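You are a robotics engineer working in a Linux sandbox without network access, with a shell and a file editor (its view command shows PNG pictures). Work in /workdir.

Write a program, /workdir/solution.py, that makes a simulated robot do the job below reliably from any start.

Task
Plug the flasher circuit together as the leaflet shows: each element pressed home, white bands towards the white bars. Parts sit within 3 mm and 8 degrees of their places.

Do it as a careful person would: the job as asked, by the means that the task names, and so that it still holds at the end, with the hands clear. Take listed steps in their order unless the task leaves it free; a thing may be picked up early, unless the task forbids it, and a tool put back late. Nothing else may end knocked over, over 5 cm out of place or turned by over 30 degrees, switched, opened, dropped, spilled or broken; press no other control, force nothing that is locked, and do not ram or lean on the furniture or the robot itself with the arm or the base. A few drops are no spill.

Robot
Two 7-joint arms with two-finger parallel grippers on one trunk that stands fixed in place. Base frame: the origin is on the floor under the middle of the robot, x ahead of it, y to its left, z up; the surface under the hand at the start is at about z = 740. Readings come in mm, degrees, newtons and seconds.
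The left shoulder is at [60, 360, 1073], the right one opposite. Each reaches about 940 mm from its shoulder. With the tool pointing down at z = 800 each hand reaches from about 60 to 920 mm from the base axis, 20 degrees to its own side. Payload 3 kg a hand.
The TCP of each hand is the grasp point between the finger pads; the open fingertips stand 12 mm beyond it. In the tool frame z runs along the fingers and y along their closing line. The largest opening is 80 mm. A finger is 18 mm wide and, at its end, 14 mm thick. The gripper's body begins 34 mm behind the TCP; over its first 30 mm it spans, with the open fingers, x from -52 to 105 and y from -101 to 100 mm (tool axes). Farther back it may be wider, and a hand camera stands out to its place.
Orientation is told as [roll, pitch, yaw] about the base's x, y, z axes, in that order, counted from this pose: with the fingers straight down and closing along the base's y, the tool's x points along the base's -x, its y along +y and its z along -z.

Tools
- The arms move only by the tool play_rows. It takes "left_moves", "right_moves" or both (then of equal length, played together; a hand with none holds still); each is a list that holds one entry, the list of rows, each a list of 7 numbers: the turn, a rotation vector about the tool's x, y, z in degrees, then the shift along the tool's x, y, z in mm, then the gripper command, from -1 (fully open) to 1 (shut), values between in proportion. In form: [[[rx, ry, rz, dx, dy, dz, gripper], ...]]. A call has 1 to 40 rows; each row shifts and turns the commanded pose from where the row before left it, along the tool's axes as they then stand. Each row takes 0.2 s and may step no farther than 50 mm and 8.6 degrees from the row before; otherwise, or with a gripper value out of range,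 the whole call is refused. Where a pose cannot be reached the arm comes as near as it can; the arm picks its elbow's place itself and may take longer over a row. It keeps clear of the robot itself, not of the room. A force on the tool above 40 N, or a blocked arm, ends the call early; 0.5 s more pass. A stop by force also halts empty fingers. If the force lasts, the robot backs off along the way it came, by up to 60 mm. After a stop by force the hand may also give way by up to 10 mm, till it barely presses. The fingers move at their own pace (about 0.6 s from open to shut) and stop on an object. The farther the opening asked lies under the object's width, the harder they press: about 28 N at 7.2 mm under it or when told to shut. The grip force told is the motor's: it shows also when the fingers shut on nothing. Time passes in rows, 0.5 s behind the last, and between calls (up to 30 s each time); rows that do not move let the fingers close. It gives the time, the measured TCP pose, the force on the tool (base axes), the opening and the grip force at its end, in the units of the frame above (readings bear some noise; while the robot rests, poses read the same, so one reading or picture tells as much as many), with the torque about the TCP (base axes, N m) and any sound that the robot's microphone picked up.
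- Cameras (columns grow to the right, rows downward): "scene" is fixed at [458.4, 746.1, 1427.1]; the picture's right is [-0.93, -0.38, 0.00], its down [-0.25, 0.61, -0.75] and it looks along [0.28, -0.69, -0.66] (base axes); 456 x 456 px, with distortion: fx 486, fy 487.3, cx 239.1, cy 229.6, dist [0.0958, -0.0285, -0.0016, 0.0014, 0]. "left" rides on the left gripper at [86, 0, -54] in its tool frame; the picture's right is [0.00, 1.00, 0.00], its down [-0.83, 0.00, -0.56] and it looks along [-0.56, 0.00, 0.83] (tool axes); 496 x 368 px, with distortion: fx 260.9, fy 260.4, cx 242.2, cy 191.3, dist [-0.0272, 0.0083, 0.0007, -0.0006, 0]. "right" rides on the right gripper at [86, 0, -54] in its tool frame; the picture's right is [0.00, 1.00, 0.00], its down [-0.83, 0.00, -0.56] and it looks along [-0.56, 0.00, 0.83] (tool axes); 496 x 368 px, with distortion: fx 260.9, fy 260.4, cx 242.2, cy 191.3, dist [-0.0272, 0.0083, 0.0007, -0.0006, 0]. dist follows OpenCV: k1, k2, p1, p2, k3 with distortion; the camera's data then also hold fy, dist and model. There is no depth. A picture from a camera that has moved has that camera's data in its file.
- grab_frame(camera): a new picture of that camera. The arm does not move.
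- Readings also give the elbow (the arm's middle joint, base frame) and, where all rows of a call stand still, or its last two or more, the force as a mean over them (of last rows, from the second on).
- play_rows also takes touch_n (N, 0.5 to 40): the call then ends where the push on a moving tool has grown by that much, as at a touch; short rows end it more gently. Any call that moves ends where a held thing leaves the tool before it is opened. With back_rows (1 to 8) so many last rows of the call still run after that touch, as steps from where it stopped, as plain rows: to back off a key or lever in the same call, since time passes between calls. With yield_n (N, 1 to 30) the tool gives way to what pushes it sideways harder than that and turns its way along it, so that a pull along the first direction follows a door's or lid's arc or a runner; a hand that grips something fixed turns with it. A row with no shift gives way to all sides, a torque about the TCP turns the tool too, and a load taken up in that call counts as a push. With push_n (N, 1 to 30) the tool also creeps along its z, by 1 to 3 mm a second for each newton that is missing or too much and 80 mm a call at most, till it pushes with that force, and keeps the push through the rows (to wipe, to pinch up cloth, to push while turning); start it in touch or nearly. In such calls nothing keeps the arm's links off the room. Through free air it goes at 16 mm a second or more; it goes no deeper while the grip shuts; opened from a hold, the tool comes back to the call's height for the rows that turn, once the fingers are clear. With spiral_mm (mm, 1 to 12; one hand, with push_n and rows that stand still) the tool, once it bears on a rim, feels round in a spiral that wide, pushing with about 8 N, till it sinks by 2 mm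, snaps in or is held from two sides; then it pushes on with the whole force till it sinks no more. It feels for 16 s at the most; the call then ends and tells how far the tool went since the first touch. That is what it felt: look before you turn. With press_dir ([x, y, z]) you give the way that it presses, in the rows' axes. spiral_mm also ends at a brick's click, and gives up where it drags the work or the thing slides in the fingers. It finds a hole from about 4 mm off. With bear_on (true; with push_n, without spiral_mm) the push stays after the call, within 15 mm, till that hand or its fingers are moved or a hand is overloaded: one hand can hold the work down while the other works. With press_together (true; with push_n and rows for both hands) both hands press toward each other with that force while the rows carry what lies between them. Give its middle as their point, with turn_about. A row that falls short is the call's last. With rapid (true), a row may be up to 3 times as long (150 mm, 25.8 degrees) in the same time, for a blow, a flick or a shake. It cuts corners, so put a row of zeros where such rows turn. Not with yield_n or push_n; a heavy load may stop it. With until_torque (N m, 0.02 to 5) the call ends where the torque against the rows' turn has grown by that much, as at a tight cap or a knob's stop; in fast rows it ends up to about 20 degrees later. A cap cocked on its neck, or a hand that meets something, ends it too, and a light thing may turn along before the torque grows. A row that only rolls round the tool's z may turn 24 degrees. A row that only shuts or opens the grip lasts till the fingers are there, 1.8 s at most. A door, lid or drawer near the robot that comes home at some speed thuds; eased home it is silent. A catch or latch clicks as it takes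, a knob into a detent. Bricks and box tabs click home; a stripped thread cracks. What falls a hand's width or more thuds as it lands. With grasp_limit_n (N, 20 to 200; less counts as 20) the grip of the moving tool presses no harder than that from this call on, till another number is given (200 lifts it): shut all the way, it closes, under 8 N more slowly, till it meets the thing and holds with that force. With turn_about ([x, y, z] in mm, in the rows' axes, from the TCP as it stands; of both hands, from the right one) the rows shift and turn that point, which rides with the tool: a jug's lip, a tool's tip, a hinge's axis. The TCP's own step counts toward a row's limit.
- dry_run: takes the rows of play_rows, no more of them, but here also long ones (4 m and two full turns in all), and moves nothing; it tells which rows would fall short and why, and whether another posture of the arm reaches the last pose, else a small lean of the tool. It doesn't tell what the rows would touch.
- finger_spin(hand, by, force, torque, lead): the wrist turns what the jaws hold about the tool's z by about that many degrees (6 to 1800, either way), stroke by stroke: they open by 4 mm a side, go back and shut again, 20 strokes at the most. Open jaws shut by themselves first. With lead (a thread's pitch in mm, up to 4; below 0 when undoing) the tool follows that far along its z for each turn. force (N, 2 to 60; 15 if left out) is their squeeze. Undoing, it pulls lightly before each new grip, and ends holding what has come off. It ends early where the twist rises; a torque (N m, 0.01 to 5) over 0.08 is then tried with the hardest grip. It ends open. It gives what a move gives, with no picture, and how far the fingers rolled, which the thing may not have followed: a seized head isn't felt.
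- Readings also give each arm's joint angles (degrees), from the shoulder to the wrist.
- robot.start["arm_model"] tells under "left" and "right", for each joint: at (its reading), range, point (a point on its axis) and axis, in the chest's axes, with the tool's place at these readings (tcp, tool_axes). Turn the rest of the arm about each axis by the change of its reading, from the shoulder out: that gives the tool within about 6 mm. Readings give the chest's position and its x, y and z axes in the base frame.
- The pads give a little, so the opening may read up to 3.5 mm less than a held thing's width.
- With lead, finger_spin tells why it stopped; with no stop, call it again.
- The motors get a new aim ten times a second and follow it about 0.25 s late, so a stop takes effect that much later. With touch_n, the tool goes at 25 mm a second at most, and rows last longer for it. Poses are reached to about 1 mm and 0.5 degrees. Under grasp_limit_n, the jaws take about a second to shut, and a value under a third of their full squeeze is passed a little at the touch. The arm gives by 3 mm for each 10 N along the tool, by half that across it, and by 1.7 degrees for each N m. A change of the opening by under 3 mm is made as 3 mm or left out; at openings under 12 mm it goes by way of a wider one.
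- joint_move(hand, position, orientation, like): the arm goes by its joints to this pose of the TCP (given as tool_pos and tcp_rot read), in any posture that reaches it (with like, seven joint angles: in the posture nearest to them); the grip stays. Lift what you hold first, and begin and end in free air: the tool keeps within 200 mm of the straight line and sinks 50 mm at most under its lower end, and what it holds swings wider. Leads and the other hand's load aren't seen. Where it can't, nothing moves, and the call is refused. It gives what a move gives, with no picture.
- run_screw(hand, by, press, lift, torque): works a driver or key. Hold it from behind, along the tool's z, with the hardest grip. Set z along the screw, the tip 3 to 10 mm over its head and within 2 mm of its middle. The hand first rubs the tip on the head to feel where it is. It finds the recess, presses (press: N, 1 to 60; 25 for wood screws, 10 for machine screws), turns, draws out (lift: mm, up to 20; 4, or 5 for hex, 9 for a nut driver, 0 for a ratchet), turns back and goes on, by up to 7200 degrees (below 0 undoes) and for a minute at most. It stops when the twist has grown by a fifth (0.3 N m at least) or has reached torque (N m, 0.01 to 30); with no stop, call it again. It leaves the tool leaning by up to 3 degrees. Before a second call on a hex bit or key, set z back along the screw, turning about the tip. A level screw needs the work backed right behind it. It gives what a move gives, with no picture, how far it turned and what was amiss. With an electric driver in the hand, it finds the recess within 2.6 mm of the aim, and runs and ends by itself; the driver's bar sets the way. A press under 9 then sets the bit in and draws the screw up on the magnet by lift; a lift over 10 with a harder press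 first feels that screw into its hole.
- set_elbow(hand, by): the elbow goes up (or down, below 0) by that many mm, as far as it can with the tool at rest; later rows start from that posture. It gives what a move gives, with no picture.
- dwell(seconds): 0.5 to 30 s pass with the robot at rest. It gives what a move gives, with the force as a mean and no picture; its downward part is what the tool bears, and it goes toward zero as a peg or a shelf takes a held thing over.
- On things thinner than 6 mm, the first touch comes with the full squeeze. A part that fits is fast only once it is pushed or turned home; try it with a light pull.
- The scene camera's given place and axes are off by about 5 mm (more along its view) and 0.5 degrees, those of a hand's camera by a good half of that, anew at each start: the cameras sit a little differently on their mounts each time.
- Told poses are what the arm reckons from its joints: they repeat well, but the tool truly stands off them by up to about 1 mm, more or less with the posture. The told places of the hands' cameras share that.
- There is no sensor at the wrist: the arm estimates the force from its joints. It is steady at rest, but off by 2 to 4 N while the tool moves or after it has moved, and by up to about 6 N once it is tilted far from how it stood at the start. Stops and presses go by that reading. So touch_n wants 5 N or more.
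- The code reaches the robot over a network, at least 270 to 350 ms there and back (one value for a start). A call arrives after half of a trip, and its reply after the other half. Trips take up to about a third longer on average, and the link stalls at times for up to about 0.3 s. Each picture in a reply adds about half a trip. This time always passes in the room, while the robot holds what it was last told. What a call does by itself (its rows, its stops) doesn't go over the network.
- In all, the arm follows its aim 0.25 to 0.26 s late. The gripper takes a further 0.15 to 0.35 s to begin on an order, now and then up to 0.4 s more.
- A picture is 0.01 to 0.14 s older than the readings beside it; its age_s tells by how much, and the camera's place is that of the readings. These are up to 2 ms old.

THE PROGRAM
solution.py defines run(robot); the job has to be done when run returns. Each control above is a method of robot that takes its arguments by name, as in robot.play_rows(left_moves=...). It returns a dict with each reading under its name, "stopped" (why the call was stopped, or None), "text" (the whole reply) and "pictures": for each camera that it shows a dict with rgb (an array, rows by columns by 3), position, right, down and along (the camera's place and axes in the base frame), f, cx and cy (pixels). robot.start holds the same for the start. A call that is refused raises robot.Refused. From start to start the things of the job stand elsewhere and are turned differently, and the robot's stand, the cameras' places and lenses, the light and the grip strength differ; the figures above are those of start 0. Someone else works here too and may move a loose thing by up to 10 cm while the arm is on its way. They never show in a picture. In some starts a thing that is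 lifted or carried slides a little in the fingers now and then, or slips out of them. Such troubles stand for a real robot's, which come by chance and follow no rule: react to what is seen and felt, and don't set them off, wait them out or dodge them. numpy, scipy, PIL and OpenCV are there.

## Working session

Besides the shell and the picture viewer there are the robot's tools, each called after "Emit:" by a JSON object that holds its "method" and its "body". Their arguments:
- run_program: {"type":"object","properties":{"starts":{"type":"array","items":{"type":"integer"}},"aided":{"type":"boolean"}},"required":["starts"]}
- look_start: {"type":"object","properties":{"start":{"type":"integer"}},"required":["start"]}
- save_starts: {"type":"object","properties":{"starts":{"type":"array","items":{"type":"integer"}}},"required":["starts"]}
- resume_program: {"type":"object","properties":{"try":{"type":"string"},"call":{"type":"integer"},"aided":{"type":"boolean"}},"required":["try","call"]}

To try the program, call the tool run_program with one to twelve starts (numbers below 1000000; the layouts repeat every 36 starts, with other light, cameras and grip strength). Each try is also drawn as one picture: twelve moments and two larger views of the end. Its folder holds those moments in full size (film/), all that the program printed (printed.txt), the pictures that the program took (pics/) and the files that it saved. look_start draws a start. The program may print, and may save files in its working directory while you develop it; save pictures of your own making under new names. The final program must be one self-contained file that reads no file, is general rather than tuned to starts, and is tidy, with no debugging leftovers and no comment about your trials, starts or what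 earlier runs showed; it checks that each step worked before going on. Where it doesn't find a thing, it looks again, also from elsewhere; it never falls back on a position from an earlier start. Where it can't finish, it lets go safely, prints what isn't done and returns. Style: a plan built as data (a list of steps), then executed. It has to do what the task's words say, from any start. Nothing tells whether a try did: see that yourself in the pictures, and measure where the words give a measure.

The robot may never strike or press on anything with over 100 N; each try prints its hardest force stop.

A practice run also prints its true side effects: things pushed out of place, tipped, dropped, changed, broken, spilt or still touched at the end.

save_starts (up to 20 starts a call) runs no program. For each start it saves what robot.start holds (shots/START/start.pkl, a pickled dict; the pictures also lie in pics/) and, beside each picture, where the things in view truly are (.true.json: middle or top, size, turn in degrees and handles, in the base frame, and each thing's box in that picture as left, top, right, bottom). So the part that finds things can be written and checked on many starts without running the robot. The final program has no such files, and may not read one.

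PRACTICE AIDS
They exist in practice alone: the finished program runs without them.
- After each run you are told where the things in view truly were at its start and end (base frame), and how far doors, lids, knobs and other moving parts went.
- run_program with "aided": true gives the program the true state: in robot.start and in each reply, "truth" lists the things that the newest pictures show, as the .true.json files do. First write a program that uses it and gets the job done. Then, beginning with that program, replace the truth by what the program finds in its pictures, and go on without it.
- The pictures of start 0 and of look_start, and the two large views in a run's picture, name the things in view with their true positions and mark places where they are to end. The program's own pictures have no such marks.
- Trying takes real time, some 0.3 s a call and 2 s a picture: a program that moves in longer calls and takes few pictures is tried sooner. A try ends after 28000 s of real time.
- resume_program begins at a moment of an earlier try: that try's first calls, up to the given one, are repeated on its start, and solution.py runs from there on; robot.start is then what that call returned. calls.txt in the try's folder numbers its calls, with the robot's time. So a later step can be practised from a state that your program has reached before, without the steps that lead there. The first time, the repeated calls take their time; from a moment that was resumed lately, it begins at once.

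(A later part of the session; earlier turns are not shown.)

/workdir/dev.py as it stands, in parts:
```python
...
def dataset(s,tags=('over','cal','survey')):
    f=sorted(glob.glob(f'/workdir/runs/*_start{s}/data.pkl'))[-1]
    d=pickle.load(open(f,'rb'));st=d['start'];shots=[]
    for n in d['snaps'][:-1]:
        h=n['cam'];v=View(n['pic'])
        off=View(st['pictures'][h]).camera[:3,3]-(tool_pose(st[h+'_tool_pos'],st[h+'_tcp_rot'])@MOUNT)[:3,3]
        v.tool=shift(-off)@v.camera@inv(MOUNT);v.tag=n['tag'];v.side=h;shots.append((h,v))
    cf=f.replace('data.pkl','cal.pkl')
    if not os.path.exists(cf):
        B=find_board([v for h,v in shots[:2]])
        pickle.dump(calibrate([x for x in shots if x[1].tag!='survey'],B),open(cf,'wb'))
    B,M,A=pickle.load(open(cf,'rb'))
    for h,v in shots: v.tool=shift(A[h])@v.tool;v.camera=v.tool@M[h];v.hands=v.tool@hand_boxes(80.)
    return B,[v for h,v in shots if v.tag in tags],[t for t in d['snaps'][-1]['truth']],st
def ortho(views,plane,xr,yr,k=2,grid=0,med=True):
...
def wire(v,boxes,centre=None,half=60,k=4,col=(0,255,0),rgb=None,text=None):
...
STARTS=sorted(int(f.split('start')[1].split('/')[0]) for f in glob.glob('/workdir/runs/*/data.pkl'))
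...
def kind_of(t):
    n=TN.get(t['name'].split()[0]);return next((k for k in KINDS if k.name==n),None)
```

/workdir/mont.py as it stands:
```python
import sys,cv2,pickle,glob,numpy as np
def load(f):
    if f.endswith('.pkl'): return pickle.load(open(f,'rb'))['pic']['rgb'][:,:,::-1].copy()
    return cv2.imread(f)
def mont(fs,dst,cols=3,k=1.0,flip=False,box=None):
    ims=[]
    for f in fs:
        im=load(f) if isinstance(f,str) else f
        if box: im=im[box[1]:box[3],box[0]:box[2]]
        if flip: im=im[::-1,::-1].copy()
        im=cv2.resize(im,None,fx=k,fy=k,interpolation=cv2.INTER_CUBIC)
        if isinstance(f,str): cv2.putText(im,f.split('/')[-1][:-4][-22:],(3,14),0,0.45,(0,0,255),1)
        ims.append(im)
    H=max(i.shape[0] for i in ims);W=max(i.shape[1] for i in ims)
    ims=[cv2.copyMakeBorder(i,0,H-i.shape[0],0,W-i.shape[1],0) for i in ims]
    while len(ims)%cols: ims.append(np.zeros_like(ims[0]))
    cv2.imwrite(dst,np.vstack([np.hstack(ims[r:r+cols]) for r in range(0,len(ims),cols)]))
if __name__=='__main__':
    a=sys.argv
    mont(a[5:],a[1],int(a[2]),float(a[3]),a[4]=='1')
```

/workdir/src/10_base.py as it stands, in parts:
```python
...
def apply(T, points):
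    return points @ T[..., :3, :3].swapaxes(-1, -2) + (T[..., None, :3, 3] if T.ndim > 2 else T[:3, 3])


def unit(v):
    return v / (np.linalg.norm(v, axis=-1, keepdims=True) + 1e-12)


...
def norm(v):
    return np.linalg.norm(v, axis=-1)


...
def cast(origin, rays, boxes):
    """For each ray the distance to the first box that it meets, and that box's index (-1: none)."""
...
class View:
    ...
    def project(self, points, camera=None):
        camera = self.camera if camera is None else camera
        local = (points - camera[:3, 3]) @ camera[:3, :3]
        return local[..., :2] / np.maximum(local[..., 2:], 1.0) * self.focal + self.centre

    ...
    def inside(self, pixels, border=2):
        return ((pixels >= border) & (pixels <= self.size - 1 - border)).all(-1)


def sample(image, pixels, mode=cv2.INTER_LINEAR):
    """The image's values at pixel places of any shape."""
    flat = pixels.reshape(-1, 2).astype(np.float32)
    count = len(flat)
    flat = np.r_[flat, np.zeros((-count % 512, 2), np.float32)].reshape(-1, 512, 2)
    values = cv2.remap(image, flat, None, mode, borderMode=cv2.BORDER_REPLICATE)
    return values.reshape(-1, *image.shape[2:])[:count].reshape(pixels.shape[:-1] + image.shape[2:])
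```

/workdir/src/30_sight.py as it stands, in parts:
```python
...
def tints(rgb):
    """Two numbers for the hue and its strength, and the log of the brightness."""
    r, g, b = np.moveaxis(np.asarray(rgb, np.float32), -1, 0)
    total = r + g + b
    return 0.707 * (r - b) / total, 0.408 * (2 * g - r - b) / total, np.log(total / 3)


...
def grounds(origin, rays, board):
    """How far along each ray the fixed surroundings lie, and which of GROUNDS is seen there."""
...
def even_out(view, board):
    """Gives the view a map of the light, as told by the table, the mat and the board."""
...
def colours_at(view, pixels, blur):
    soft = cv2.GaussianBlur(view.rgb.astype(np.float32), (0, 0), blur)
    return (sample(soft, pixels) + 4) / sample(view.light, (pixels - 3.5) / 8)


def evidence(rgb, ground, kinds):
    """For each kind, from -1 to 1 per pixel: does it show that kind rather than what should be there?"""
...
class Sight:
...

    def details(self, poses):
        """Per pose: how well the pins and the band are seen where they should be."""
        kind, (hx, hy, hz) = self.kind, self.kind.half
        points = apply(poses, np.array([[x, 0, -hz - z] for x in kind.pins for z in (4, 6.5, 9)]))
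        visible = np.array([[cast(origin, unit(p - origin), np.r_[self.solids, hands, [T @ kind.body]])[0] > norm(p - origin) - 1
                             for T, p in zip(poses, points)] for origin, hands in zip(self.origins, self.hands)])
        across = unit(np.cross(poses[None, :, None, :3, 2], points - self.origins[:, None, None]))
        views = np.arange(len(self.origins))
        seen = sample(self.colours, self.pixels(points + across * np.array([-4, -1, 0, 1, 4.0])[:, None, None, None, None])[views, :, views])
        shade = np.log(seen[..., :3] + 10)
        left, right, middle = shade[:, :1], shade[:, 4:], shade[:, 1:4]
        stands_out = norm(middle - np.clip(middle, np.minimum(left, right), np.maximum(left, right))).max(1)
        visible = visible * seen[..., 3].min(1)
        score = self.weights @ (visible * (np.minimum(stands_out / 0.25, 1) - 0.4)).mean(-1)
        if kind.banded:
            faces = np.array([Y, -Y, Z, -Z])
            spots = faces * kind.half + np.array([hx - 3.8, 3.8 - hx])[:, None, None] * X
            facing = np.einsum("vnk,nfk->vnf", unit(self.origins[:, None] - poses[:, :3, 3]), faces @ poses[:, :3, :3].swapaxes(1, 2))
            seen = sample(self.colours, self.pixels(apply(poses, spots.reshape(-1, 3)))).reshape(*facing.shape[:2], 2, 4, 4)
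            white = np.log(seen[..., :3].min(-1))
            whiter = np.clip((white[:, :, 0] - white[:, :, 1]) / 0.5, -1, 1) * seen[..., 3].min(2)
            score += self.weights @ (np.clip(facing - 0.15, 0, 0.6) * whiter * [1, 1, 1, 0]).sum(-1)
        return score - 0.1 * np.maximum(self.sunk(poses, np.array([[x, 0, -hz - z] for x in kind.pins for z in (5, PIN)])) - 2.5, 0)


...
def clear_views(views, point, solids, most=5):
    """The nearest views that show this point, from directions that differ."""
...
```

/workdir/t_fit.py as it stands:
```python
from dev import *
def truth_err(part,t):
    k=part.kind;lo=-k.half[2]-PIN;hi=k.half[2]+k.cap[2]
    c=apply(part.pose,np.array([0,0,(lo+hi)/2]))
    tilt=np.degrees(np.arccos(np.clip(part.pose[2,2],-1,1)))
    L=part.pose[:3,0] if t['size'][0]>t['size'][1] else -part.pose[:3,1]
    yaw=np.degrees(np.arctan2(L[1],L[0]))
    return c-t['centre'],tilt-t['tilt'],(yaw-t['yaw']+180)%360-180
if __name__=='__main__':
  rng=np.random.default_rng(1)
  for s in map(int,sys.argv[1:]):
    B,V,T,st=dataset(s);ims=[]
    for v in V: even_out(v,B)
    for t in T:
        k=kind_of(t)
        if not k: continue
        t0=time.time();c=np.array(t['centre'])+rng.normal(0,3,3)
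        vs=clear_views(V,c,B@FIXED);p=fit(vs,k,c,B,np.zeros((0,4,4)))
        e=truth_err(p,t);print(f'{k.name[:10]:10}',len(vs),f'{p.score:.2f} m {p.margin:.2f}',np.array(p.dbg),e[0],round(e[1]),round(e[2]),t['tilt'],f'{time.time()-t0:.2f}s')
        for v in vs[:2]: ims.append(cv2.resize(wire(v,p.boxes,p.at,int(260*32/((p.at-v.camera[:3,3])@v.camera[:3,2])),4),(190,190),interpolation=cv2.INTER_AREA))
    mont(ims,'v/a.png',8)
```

View /workdir/v/a.png

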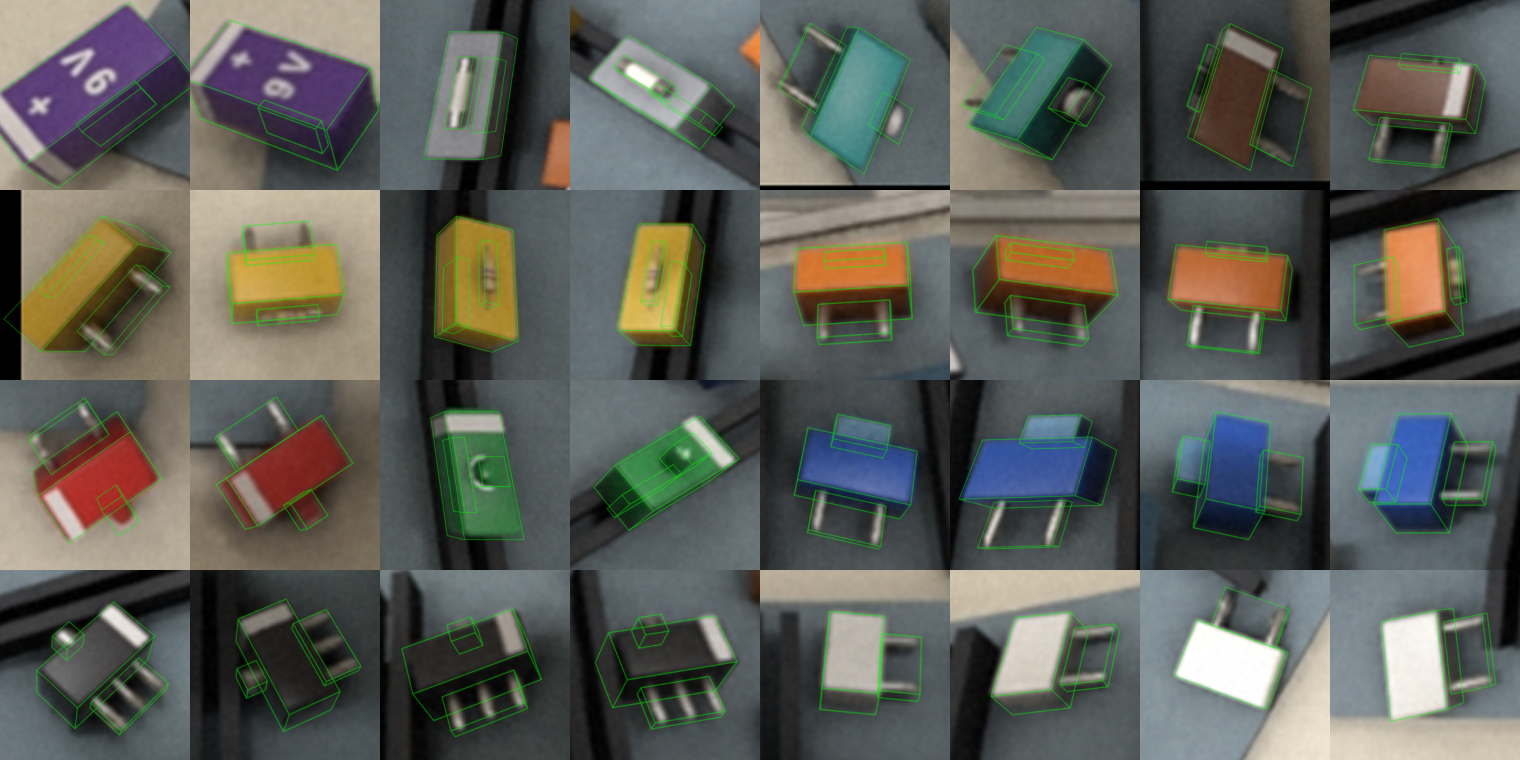

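```bash
cd /workdir; python3 - <<'E'
s=open('src/30_sight.py').read()
i=s.index('    def details(');j=s.index('        if kind.banded:\n            faces')
s=s[:i]+'''    def stands_out(self, poses, points, axis, flank):
        """Per pose: do these points of a slim piece along this axis differ from what flanks them?"""
        points = apply(poses, np.array(points, float))
        visible = np.array([[cast(origin, unit(p - origin), np.r_[self.solids, hands, [T @ self.kind.body]])[0] > norm(p - origin) - 1
                             for T, p in zip(poses, points)] for origin, hands in zip(self.origins, self.hands)])
        across = unit(np.cross(poses[None, :, None, :3, axis], points - self.origins[:, None, None]))
        views, steps = np.arange(len(self.origins)), np.array([-flank, -1, 0, 1, flank])[:, None, None, None, None]
        seen = sample(self.colours, self.pixels(points + across * steps)[views, :, views])
        shade = np.log(seen[..., :3] + 10)
        left, right, middle = shade[:, :1], shade[:, 4:], shade[:, 1:4]
        contrast = norm(middle - np.clip(middle, np.minimum(left, right), np.maximum(left, right))).max(1)
        return self.weights @ (visible * seen[..., 3].min(1) * (np.minimum(contrast / 0.25, 1) - 0.4)).mean(-1)

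    def details(self, poses):
        """Per pose: how well the pins, the cap and the band are seen where they should be."""
        kind, (hx, hy, hz) = self.kind, self.kind.half
        score = self.stands_out(poses, [(x, 0, -hz - z) for x in kind.pins for z in (4, 6.5, 9)], 2, 4.0)
        long, wide, high = kind.cap
        if long > 3 * wide:
            score += 0.4 * self.stands_out(poses, [(x, 0, hz + high / 2) for x in (-3, 0, 3)], 0, wide / 2 + 2.5)
        elif high:
            score += 0.4 * self.stands_out(poses, [(0, 0, hz + high * z) for z in (0.5, 0.8)], 2, long / 2 + 3)
'''+s[j:]
s+='''

def prospects(views, board, kinds, others):
    """Per kind: the places over the table where the views agree on its colour, best first."""
    step, heights = 3.0, (-16.0, 4.0)
    xs, ys = np.arange(-420, 260, step), np.arange(-520, 520, step)
    grid = apply(board, np.stack(np.meshgrid(xs, ys, heights, indexing="ij"), -1))
    votes, counts = np.zeros((*grid.shape[:3], len(kinds)), np.float32), np.zeros(grid.shape[:3], np.float32)
    for view in views:
        pixels = np.stack(np.meshgrid(np.arange(0.5, view.size[0], 2), np.arange(0.5, view.size[1], 2)), -1)
        origin, rays = view.camera[:3, 3], view.rays(pixels)
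        depth, ground = grounds(origin, rays, board)
        blocked = cast(origin, rays, np.r_[view.hands, others])[0] < depth
        depth[cv2.dilate(np.uint8(blocked), np.ones((3, 3))) > 0] = 0
        vote = np.dstack(evidence(colours_at(view, pixels, 0.9), ground, kinds)).astype(np.float32)
        spots, distance = view.project(grid), norm(grid - origin)
        shown = view.inside(spots)
        cells = np.minimum(np.round((spots[shown] - 0.5) / 2).astype(int), np.array(depth.shape[::-1]) - 1)[:, ::-1]
        weight = (depth[tuple(cells.T)] > distance[shown] - 5) * (250 / np.maximum(distance[shown], 200)) ** 2
        votes[shown] += weight[:, None] * (vote[tuple(cells.T)] + 1)
        counts[shown] += weight
    found = {}
    for k, kind in enumerate(kinds):
        share = cv2.GaussianBlur(votes[..., k] / (counts + 0.3), (0, 0), 1.5)
        best = share.max(2)
        i, j = np.nonzero((best == cv2.dilate(best, np.ones((11, 11)))) & (best > 0.15))
        order = np.argsort(-best[i, j])
        found[kind] = [(best[a, b], grid[a, b, share[a, b].argmax()]) for a, b in zip(i[order], j[order])]
    return found
'''
open('src/30_sight.py','w').write(s)
E
cat > t_pro.py <<'E'
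from dev import *
for s in map(int,sys.argv[1:]) if sys.argv[1:] else STARTS:
    B,V,T,st=dataset(s);t0=time.time()
    for v in V: even_out(v,B)
    F=prospects(V,B,KINDS,np.zeros((0,4,4)));o=[]
    for k in KINDS:
        C=np.array([t['centre'] for t in T if kind_of(t) is k]).reshape(-1,3)
        if not len(C): continue
        hit=[norm(C[:,:2]-p[:2]).min()<16 for w,p in F[k]]
        good=[round(float(w),2) for (w,p),h in zip(F[k],hit) if h][:len(C)];bad=[round(float(w),2) for (w,p),h in zip(F[k],hit) if not h]
        if len(good)<len(C) or (bad and bad[0]>min(good)*.7): o.append((k.name,good,bad[:3],sum(b>min(good+[9]) for b in bad)))
    print(s,round(time.time()-t0,1),o)
E
python3 t_pro.py
```

```text
0 2.6 [('link', [1.78], [1.62, 1.57, 1.46], 0), ('transistor', [1.58, 1.43], [1.18, 1.07, 0.98], 0), ('fuse', [1.33], [1.11, 1.07, 1.06], 0), ('supply', [], [1.79, 0.71, 0.56], 0)]
1 2.5 [('link', [1.81, 1.76], [1.65, 1.59, 1.35], 0), ('yellow resistor', [1.91], [1.9, 0.2], 0), ('transistor', [1.55], [1.41, 1.11, 0.99], 0), ('fuse', [1.24], [1.1, 1.09, 1.09], 0)]
2 2.3 [('link', [1.75, 1.59], [1.6, 1.54, 1.45], 1), ('transistor', [1.72, 1.5], [1.16, 1.13, 1.08], 0), ('supply', [], [1.81, 0.7, 0.58], 0)]
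3 2.1 [('link', [1.86, 1.76], [1.62, 1.61, 1.47], 0), ('transistor', [1.55, 1.55], [1.1, 1.08, 1.02], 0), ('fuse', [1.43], [1.09, 1.0, 1.0], 0), ('supply', [1.75], [1.79, 0.74, 0.69], 1)]
4 2.2 [('link', [1.55, 1.52], [1.66, 1.59, 1.36], 2), ('transistor', [1.54, 1.49], [1.08, 1.01, 0.99], 0), ('fuse', [1.16], [1.1, 1.04, 1.02], 0)]
5 2.2 [('link', [1.81, 1.76], [1.62, 1.6, 1.51], 0), ('orange resistor', [1.77, 1.66], [1.17, 0.99, 0.65], 0), ('transistor', [1.48, 1.3], [1.12, 1.02, 1.01], 0), ('fuse', [1.59], [1.17, 1.14, 1.03], 0)]
10 2.2 [('link', [1.71, 1.68], [1.63, 1.58, 1.54], 0), ('fuse', [1.5], [1.1, 1.07, 0.98], 0), ('supply', [], [1.92, 0.64, 0.61], 0)]
11 2.2 [('link', [1.82, 1.68], [1.57, 1.56, 1.47], 0), ('orange resistor', [1.76], [1.55, 1.18, 0.92], 0), ('transistor', [1.24], [1.24, 1.09, 0.98], 0), ('fuse', [1.47], [1.17, 1.05, 0.97], 0)]
13 2.1 [('link', [1.84, 1.63], [1.61, 1.55, 1.48], 0), ('transistor', [1.64, 1.58], [1.14, 1.1, 0.98], 0), ('fuse', [1.19], [1.09, 0.95, 0.94], 0), ('diode', [1.61], [1.21, 1.07, 0.71], 0)]
14 1.9 [('link', [1.85, 1.66], [1.61, 1.6, 1.45], 0), ('transistor', [1.65, 1.45], [1.1, 1.07, 1.04], 0), ('fuse', [1.46], [1.06, 1.0, 0.98], 0), ('supply', [], [1.9, 0.69, 0.62], 0)]
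15 2.0 [('link', [1.77, 1.66], [1.64, 1.6, 1.49], 0), ('transistor', [1.53, 1.46], [1.15, 1.14, 1.13], 0), ('fuse', [1.2], [1.0, 1.0, 0.97], 0), ('diode', [1.72], [1.25, 1.0, 0.92], 0)]
19 2.5 [('link', [1.72, 1.08], [1.55, 1.5, 1.46], 8), ('transistor', [1.69, 1.5], [1.28, 1.26, 1.08], 0)]
25 2.3 [('link', [1.62, 1.45], [1.63, 1.59, 1.42], 2), ('transistor', [1.45, 1.33], [1.06, 1.03, 1.03], 0), ('fuse', [1.24], [1.19, 1.12, 1.12], 0)]
30 2.3 [('link', [1.82], [1.59, 1.59, 1.58], 0), ('transistor', [1.44, 1.16], [1.2, 1.09, 1.02], 1), ('fuse', [1.17], [1.51, 1.19, 1.07], 2), ('diode', [1.74], [1.25, 1.25, 0.69], 0)]
31 2.0 [('link', [1.7, 1.58], [1.58, 1.58, 1.46], 0), ('transistor', [1.55, 1.29], [1.22, 1.12, 1.04], 0), ('diode', [1.68], [1.22, 1.15, 1.05], 0)]
34 2.1 [('link', [1.81, 1.78], [1.6, 1.6, 1.53], 0), ('yellow resistor', [1.9], [1.82], 0), ('orange resistor', [1.77, 1.67], [1.2, 0.97, 0.65], 0), ('transistor', [1.55, 1.14], [1.37, 1.09, 1.05], 1)]
```

```bash
cd /workdir; python3 - <<'E'
d=open('dev.py').read()
d=d.replace("[t for t in d['snaps'][-1]['truth']]","all_truth(d)")
d+='''
def all_truth(d):
    out=[]
    for n in d['snaps'][::-1]+[d['start']]:
        for t in n['truth']:
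            if 'shirt' not in t['name'] and not any(t['name']==o['name'] and norm(np.subtract(t['centre'],o['centre']))<20 for o in out): out.append(t)
    return out
'''
open('dev.py','w').write(d)
E
cat > t_pro.py <<'E'
from t_fit import *
rows=[]
for s in map(int,sys.argv[1:]) if sys.argv[1:] else STARTS:
    B,V,T,st=dataset(s);t0=time.time()
    for v in V: even_out(v,B)
    F=prospects(V,B,KINDS,np.zeros((0,4,4)))
    if len(T)!=16: print('truth',s,len(T))
    for k in KINDS:
        TT=[t for t in T if kind_of(t) is k];C=np.array([t['centre'] for t in TT]).reshape(-1,3);got=set()
        for r,(w,c) in enumerate(F[k][:10 if k in(LINK,FUSE) else 5]):
            if w<.8: break
            vs=clear_views(V,c,B@FIXED)
            if len(vs)<2: continue
            p=fit(vs,k,c,B,np.zeros((0,4,4)));j=norm(C-p.at).argmin();e=truth_err(p,TT[j]);ok=norm(e[0])<12
            if ok: got.add(j)
            rows.append((s,k.name,r,w,ok,p.score,p.margin,p.dbg,norm(e[0]),e[1],apply(inv(B),p.at),len(vs)))
        if len(got)<len(C): print('missed',s,k.name,[apply(inv(B),c) for j,c in enumerate(C) if j not in got])
pickle.dump(rows,open(f'rows{sys.argv[1]}.pkl','wb'))
E
cat > t_rows.py <<'E'
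from dev import *
rows=sum([pickle.load(open(f,'rb')) for f in glob.glob('rows*.pkl')],[])
def show(r): print('   ',r[0],'rank',r[2],f'w{r[3]:.2f} sc{r[5]:.2f} m{r[6]:.2f}',np.array(r[7]),f'err{r[8]:.1f} tilt{r[9]:.0f}',r[10].round(),r[11])
for k in KINDS:
    g=[r for r in rows if r[1]==k.name and r[4]];b=[r for r in rows if r[1]==k.name and not r[4]]
    print(k.name,len(g),'true score',np.percentile([r[5] for r in g],[0,10,50]),'false',np.sort([r[5] for r in b])[::-1][:3],'err',np.percentile([r[8] for r in g],[50,90]))
    for r in g:
        if r[8]>2.2 or abs(r[9])>6 or r[6]<.12: show(r)
    for r in sorted(b,key=lambda r:-r[5])[:2]:
        if r[5]>min(x[5] for x in g)-.1: print('  F',end='');show(r)
E
export OMP_NUM_THREADS=1; (python3 t_pro.py 0 1 2 3 4 5 10 11 & python3 t_pro.py 13 14 15 19 25 30 31 34; wait); python3 t_rows.py
```

```text
truth 15 17
missed 30 link [array([150.75,   0.31, -17.95])]
missed 0 link [array([158.  ,  36.95, -18.23])]
missed 4 link [array([ -4.58, 283.81,  -7.3 ])]
truth 5 18
link 29 true score [0.51 0.56 0.82] false [0.82 0.74 0.71] err [0.66 1.14]
    13 rank 1 w1.63 sc0.56 m0.00 [ 0.42  0.27 -0.05] err0.8 tilt3 [175. 220. -20.] 5
  F    4 rank 2 w1.55 sc0.82 m0.04 [0.45 0.51 0.04] err13.3 tilt179 [ -4. 284.  -0.] 5
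  F    4 rank 1 w1.59 sc0.74 m0.35 [0.69 0.26 0.  ] err411.0 tilt-23 [ 194. -186.   -3.] 5
yellow resistor 32 true score [0.92 0.99 1.09] false [] err [0.68 1.  ]
orange resistor 35 true score [0.46 0.77 0.87] false [0.35 0.33 0.3 ] err [0.6  1.11]
capacitor 33 true score [0.77 0.94 1.  ] false [] err [0.72 1.09]
    0 rank 0 w1.87 sc1.00 m0.04 [0.84 0.41 0.16] err0.9 tilt1 [ 118. -199.   -1.] 5
    10 rank 1 w1.87 sc1.07 m0.10 [0.88 0.45 0.15] err0.4 tilt1 [ 119. -200.   -1.] 5
transistor 34 true score [0.22 0.42 0.6 ] false [0.58 0.46 0.45] err [0.91 1.83]
    34 rank 2 w1.14 sc0.22 m0.21 [0.04 0.19 0.61] err2.8 tilt19 [ 20. 212.  -1.] 5
    1 rank 1 w1.41 sc0.35 m0.05 [0.27 0.17 0.01] err6.1 tilt82 [  73. -294.   -4.] 4
    10 rank 1 w1.65 sc0.54 m0.02 [0.34 0.31 0.58] err5.2 tilt-19 [ 184. -322.  -18.] 5
  F    19 rank 3 w1.26 sc0.58 m0.14 [0.28 0.38 0.09] err560.9 tilt-48 [-414.  -50.    0.] 2
  F    3 rank 2 w1.10 sc0.46 m0.00 [0.15 0.36 0.06] err197.7 tilt44 [ 195. -155.   -8.] 5
red lamp 16 true score [0.73 0.78 0.81] false [] err [1.13 1.57]
green lamp 16 true score [0.8  0.83 1.  ] false [] err [0.54 0.86]
key 17 true score [0.82 0.9  0.95] false [] err [0.82 1.29]
fuse 22 true score [0.44 0.54 0.71] false [0.44 0.43 0.42] err [0.73 1.14]
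    2 rank 0 w1.62 sc0.69 m0.10 [0.35 0.45 0.24] err0.8 tilt1 [ -42. -208.   -0.] 5
    5 rank 0 w1.59 sc0.79 m0.07 [0.34 0.55 0.24] err0.6 tilt-1 [  -9. -187.   -1.] 5
  F    5 rank 9 w0.88 sc0.44 m0.15 [0.39 0.16 0.05] err209.8 tilt108 [ -94. -375.    2.] 2
  F    14 rank 8 w0.91 sc0.43 m0.05 [0.36 0.17 0.05] err201.1 tilt109 [-110. -378.   -4.] 2
supply 17 true score [0.65 0.72 0.84] false [] err [0.85 7.08]
    14 rank 0 w1.90 sc0.81 m0.53 [0.57 0.42 0.57] err2.7 tilt-1 [ 83. 234.  -6.] 5
    2 rank 0 w1.81 sc0.65 m0.23 [0.46 0.33 0.04] err10.4 tilt70 [ 19. 304.  -2.] 5
    3 rank 0 w1.79 sc0.72 m0.56 [0.5  0.37 0.29] err7.4 tilt3 [151. 323.  -0.] 5
    5 rank 0 w1.84 sc0.71 m0.43 [0.48 0.37 0.5 ] err6.9 tilt-2 [177. 263.  -9.] 5
diode 16 true score [0.65 0.68 0.71] false [0.64 0.63 0.6 ] err [0.92 1.59]
    5 rank 0 w1.74 sc0.68 m0.83 [0.5  0.33 1.06] err2.3 tilt1 [  81. -314.  -14.] 5
  F    15 rank 2 w1.00 sc0.64 m0.10 [0.05 0.6  0.28] err98.8 tilt-89 [  12. -283.   -1.] 5
  F    15 rank 3 w0.92 sc0.63 m0.15 [0.04 0.6  0.36] err98.9 tilt-89 [  12. -283.   -0.] 5
```

```bash
cd /workdir; cat > t_see.py <<'E'
from t_fit import *
ims=[]
for a in sys.argv[1:]:
    s,nm,x,y=a.split(',');B,V,T,st=dataset(int(s));k=next(k for k in KINDS if k.name.startswith(nm))
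    for v in V: even_out(v,B)
    c0=apply(B,np.array([float(x),float(y),-10]));t=min([t for t in T if kind_of(t) is k],key=lambda t:norm(t['centre']-c0));c=np.array(t['centre'])
    vs=clear_views(V,c,B@FIXED);p=fit(vs,k,c,B,np.zeros((0,4,4)));e=truth_err(p,t)
    print(a,len(vs),f'{p.score:.2f} m {p.margin:.2f}',np.array(p.dbg),e[0],round(e[1]),t['tilt'],[v.tag[0]+str(round(norm(v.camera[:3,3]-c))) for v in vs])
    row=[cv2.resize(wire(v,p.boxes,c,int(260*36/((c-v.camera[:3,3])@v.camera[:3,2])),4),(170,170),interpolation=cv2.INTER_AREA) for v in vs[:4]]
    ims+=row+[row[0]*0]*(4-len(row))
mont(ims,'v/a.png',8)
E
python3 t_see.py 34,trans,20,212 1,trans,73,-294 10,trans,184,-322 2,supp,19,304 3,supp,151,323 5,supp,177,263 30,link,150,0 0,link,158,37 4,link,-4,283 13,link,175,220 0,capa,118,-199 5,fuse,-9,-187
```

```text
34,trans,20,212 5 0.34 m 0.16 [0.04 0.31 0.76] [ 1.23  0.67 -0.8 ] 5 0 ['s228', 's229', 's274', 's291', 'c309']
1,trans,73,-294 5 0.43 m 0.15 [0.12 0.35 1.04] [ 0.5   1.72 -1.61] 4 0 ['s237', 's237', 's292', 'c471', 'o466']
10,trans,184,-322 5 0.50 m 0.09 [0.3  0.29 0.7 ] [-0.67 -0.65 -0.44] 2 98 ['s294', 's322', 'c547', 'o495', 'c501']
2,supp,19,304 5 0.89 m 0.60 [0.55 0.51 0.7 ] [-0.03 -0.83 -0.43] 0 4 ['s230', 's235', 's272', 'c460', 'o363']
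3,supp,151,323 5 0.84 m 0.44 [0.56 0.44 0.61] [ 0.34 -0.02 -0.03] 2 0 ['s259', 's289', 'c478', 'c542', 'o461']
5,supp,177,263 5 0.82 m 0.09 [0.55 0.43 0.4 ] [ 0.11 -1.3   0.16] -2 37 ['s309', 's339', 's317', 'c468', 'c510']
30,link,150,0 5 0.44 m 0.58 [-0.07  0.49  0.28] [ 0.34 -0.26 -0.29] 0 90 ['c282', 'c283', 'c345', 's314', 's312']
0,link,158,37 5 0.61 m 0.46 [0.19 0.48 0.17] [-0.96  0.34  0.02] 0 90 ['s296', 'c306', 'c336', 's371', 's436']
4,link,-4,283 5 0.82 m 0.10 [0.45 0.51 0.1 ] [ 0.33 -0.12 13.08] 176 0 ['s218', 's233', 's291', 's253', 'c437']
13,link,175,220 5 0.56 m 0.01 [0.43 0.26 0.01] [-1.65 -0.99  2.91] 3 124 ['s304', 's317', 's311', 'o463', 'c395']
0,capa,118,-199 5 1.00 m 0.01 [0.84 0.41 0.17] [-0.1   0.68  0.58] 1 0 ['s273', 's278', 's308', 'c393', 'c376']
5,fuse,-9,-187 5 0.71 m 0.14 [0.29 0.51 0.25] [-0.93 -0.16  0.59] 0 3 ['s213', 's227', 's271', 'c274', 's282']
```

View /workdir/v/a.png

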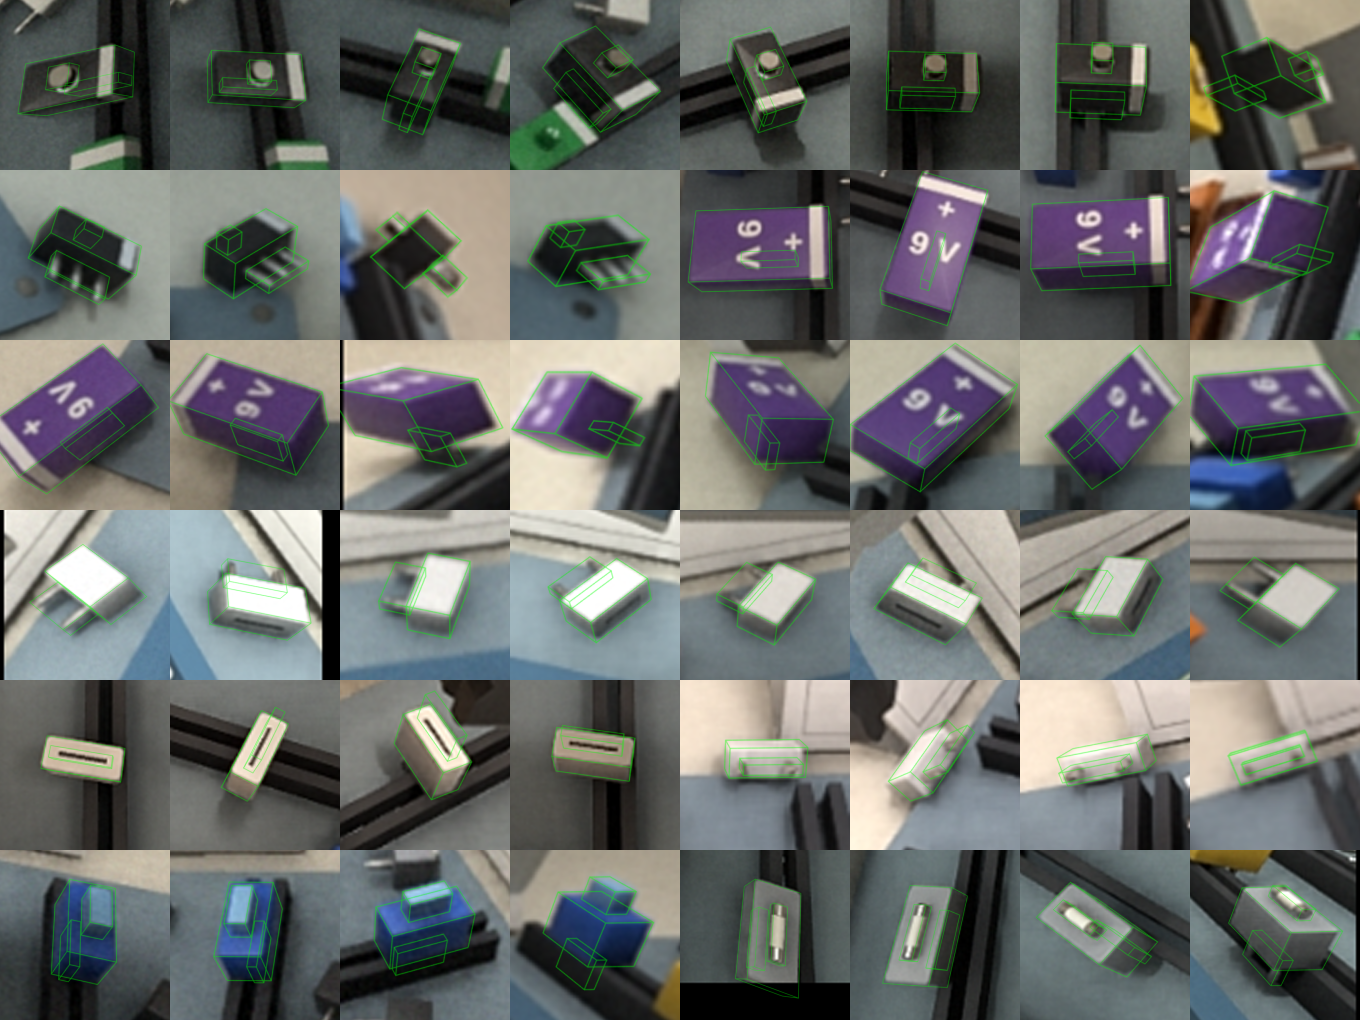

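```bash
cd /workdir; cat > t.py <<'E'
from t_fit import *
for s,c in ((30,(150.7,0,-12.5)),(0,(158,37,-12.5))):
    B,V,T,st=dataset(s);c=apply(B,np.array(c))
    for v in V: even_out(v,B)
    for v in clear_views(V,c,B@FIXED):
        px=v.project(c[None]+[0,0,0]);rgb=colours_at(v,px,1.);print(s,sample(v.rgb,px),rgb,np.array(tints(rgb)).T*[100,100,1],sample(v.light,(px-3.5)/8))
E
python3 t.py
```

```text
30 [[255 255 255]] [[182.66 194.08 200.86]] [[-2.23  0.33  5.26]] [[1.42 1.33 1.29]]
30 [[255 255 255]] [[178.5  189.23 195.74]] [[-2.16  0.31  5.24]] [[1.42 1.34 1.3 ]]
30 [[254 255 255]] [[168.52 179.8  187.2 ]] [[-2.47  0.3   5.18]] [[1.5  1.4  1.35]]
30 [[253 252 247]] [[198.   209.07 211.95]] [[-1.59  0.54  5.33]] [[1.27 1.2  1.16]]
30 [[255 255 255]] [[160.55 174.77 182.89]] [[-3.05  0.48  5.15]] [[1.57 1.44 1.38]]
0 [[224 219 211]] [[211.27 222.29 223.82]] [[-1.35  0.59  5.39]] [[1.04 0.97 0.93]]
0 [[242 238 231]] [[195.77 210.86 215.7 ]] [[-2.26  0.67  5.33]] [[1.21 1.1  1.04]]
0 [[214 211 205]] [[188.64 203.87 207.22]] [[-2.19  0.81  5.3 ]] [[1.09 0.99 0.94]]
0 [[207 203 196]] [[209.04 218.23 218.25]] [[-1.01  0.58  5.37]] [[0.98 0.93 0.89]]
0 [[233 229 221]] [[199.11 219.29 222.85]] [[-2.62  1.06  5.36]] [[1.14 1.02 0.96]]
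```

```bash
cd /workdir; cat > t.py <<'E'
from dev import *
a=[];b=[]
for s in STARTS:
  B,V,T,st=dataset(s);aa=[];bb=[]
  for v in V:
    def col(P):
        P=apply(B,P);q=v.project(P);d,k=cast(v.camera[:3,3],v.rays(q),np.r_[B@FIXED,v.hands])
        return np.log(sample(cv2.medianBlur(v.rgb,5),q)+4.),v.inside(q)&(abs(d-norm(P-v.camera[:3,3]))<2)
    y=np.arange(-330,330,5.)
    m,o1=col(np.c_[-140+0*y,y,-24+0*y]);t,o2=col(np.c_[-170+0*y,y,-30+0*y]);ok=o1&o2&(t.max(1)<5.52)
    if ok.sum()>10: aa.append(np.median((m-t)[ok],0))
    y=np.arange(-130,130,5.)
    m,o1=col(np.c_[-125+0*y,y,-24+0*y]);t,o2=col(np.c_[-92+0*y,y,0*y]);ok=o1&o2
    if ok.sum()>10: bb.append(np.median((t-m)[ok],0))
  a+=aa;b+=bb;print(s,np.exp(np.median(aa,0))*[200,190,170],np.exp(np.median(bb,0)),end=' | ')
m=np.exp(np.median(a,0))*[200,190,170];print('\n',m,m*np.exp(np.median(b,0)))
E
python3 t.py
```

```text
0 [117.5  128.31 133.42] [0.68 0.81 0.93] | 1 [119.87 129.64 133.61] [0.67 0.81 0.94] | 2 [115.52 126.97 131.21] [0.66 0.78 0.9 ] | 3 [116.12 128.27 132.65] [0.69 0.81 0.93] | 4 [117.61 128.33 132.03] [0.67 0.8  0.92] | 5 [118.21 129.77 133.08] [0.69 0.81 0.96] | 10 [113.07 125.74 130.18] [0.71 0.81 0.92] | 11 [118.72 129.95 133.34] [0.67 0.82 0.92] | 13 [116.96 128.66 133.01] [0.68 0.82 0.93] | 14 [116.55 128.46 132.57] [0.68 0.8  0.92] | 15 [112.83 125.33 128.86] [0.71 0.81 0.93] | 19 [119.39 131.74 135.34] [0.68 0.82 0.93] | 25 [120.11 128.2  132.2 ] [0.68 0.82 0.93] | 30 [120.6  131.53 134.93] [0.68 0.82 0.94] | 31 [112.77 123.91 129.33] [0.65 0.8  0.91] | 34 [113.76 125.33 129.35] [0.69 0.81 0.93] | 
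 [116.55 128.22 132.11] [ 79.85 104.18 122.67]
```

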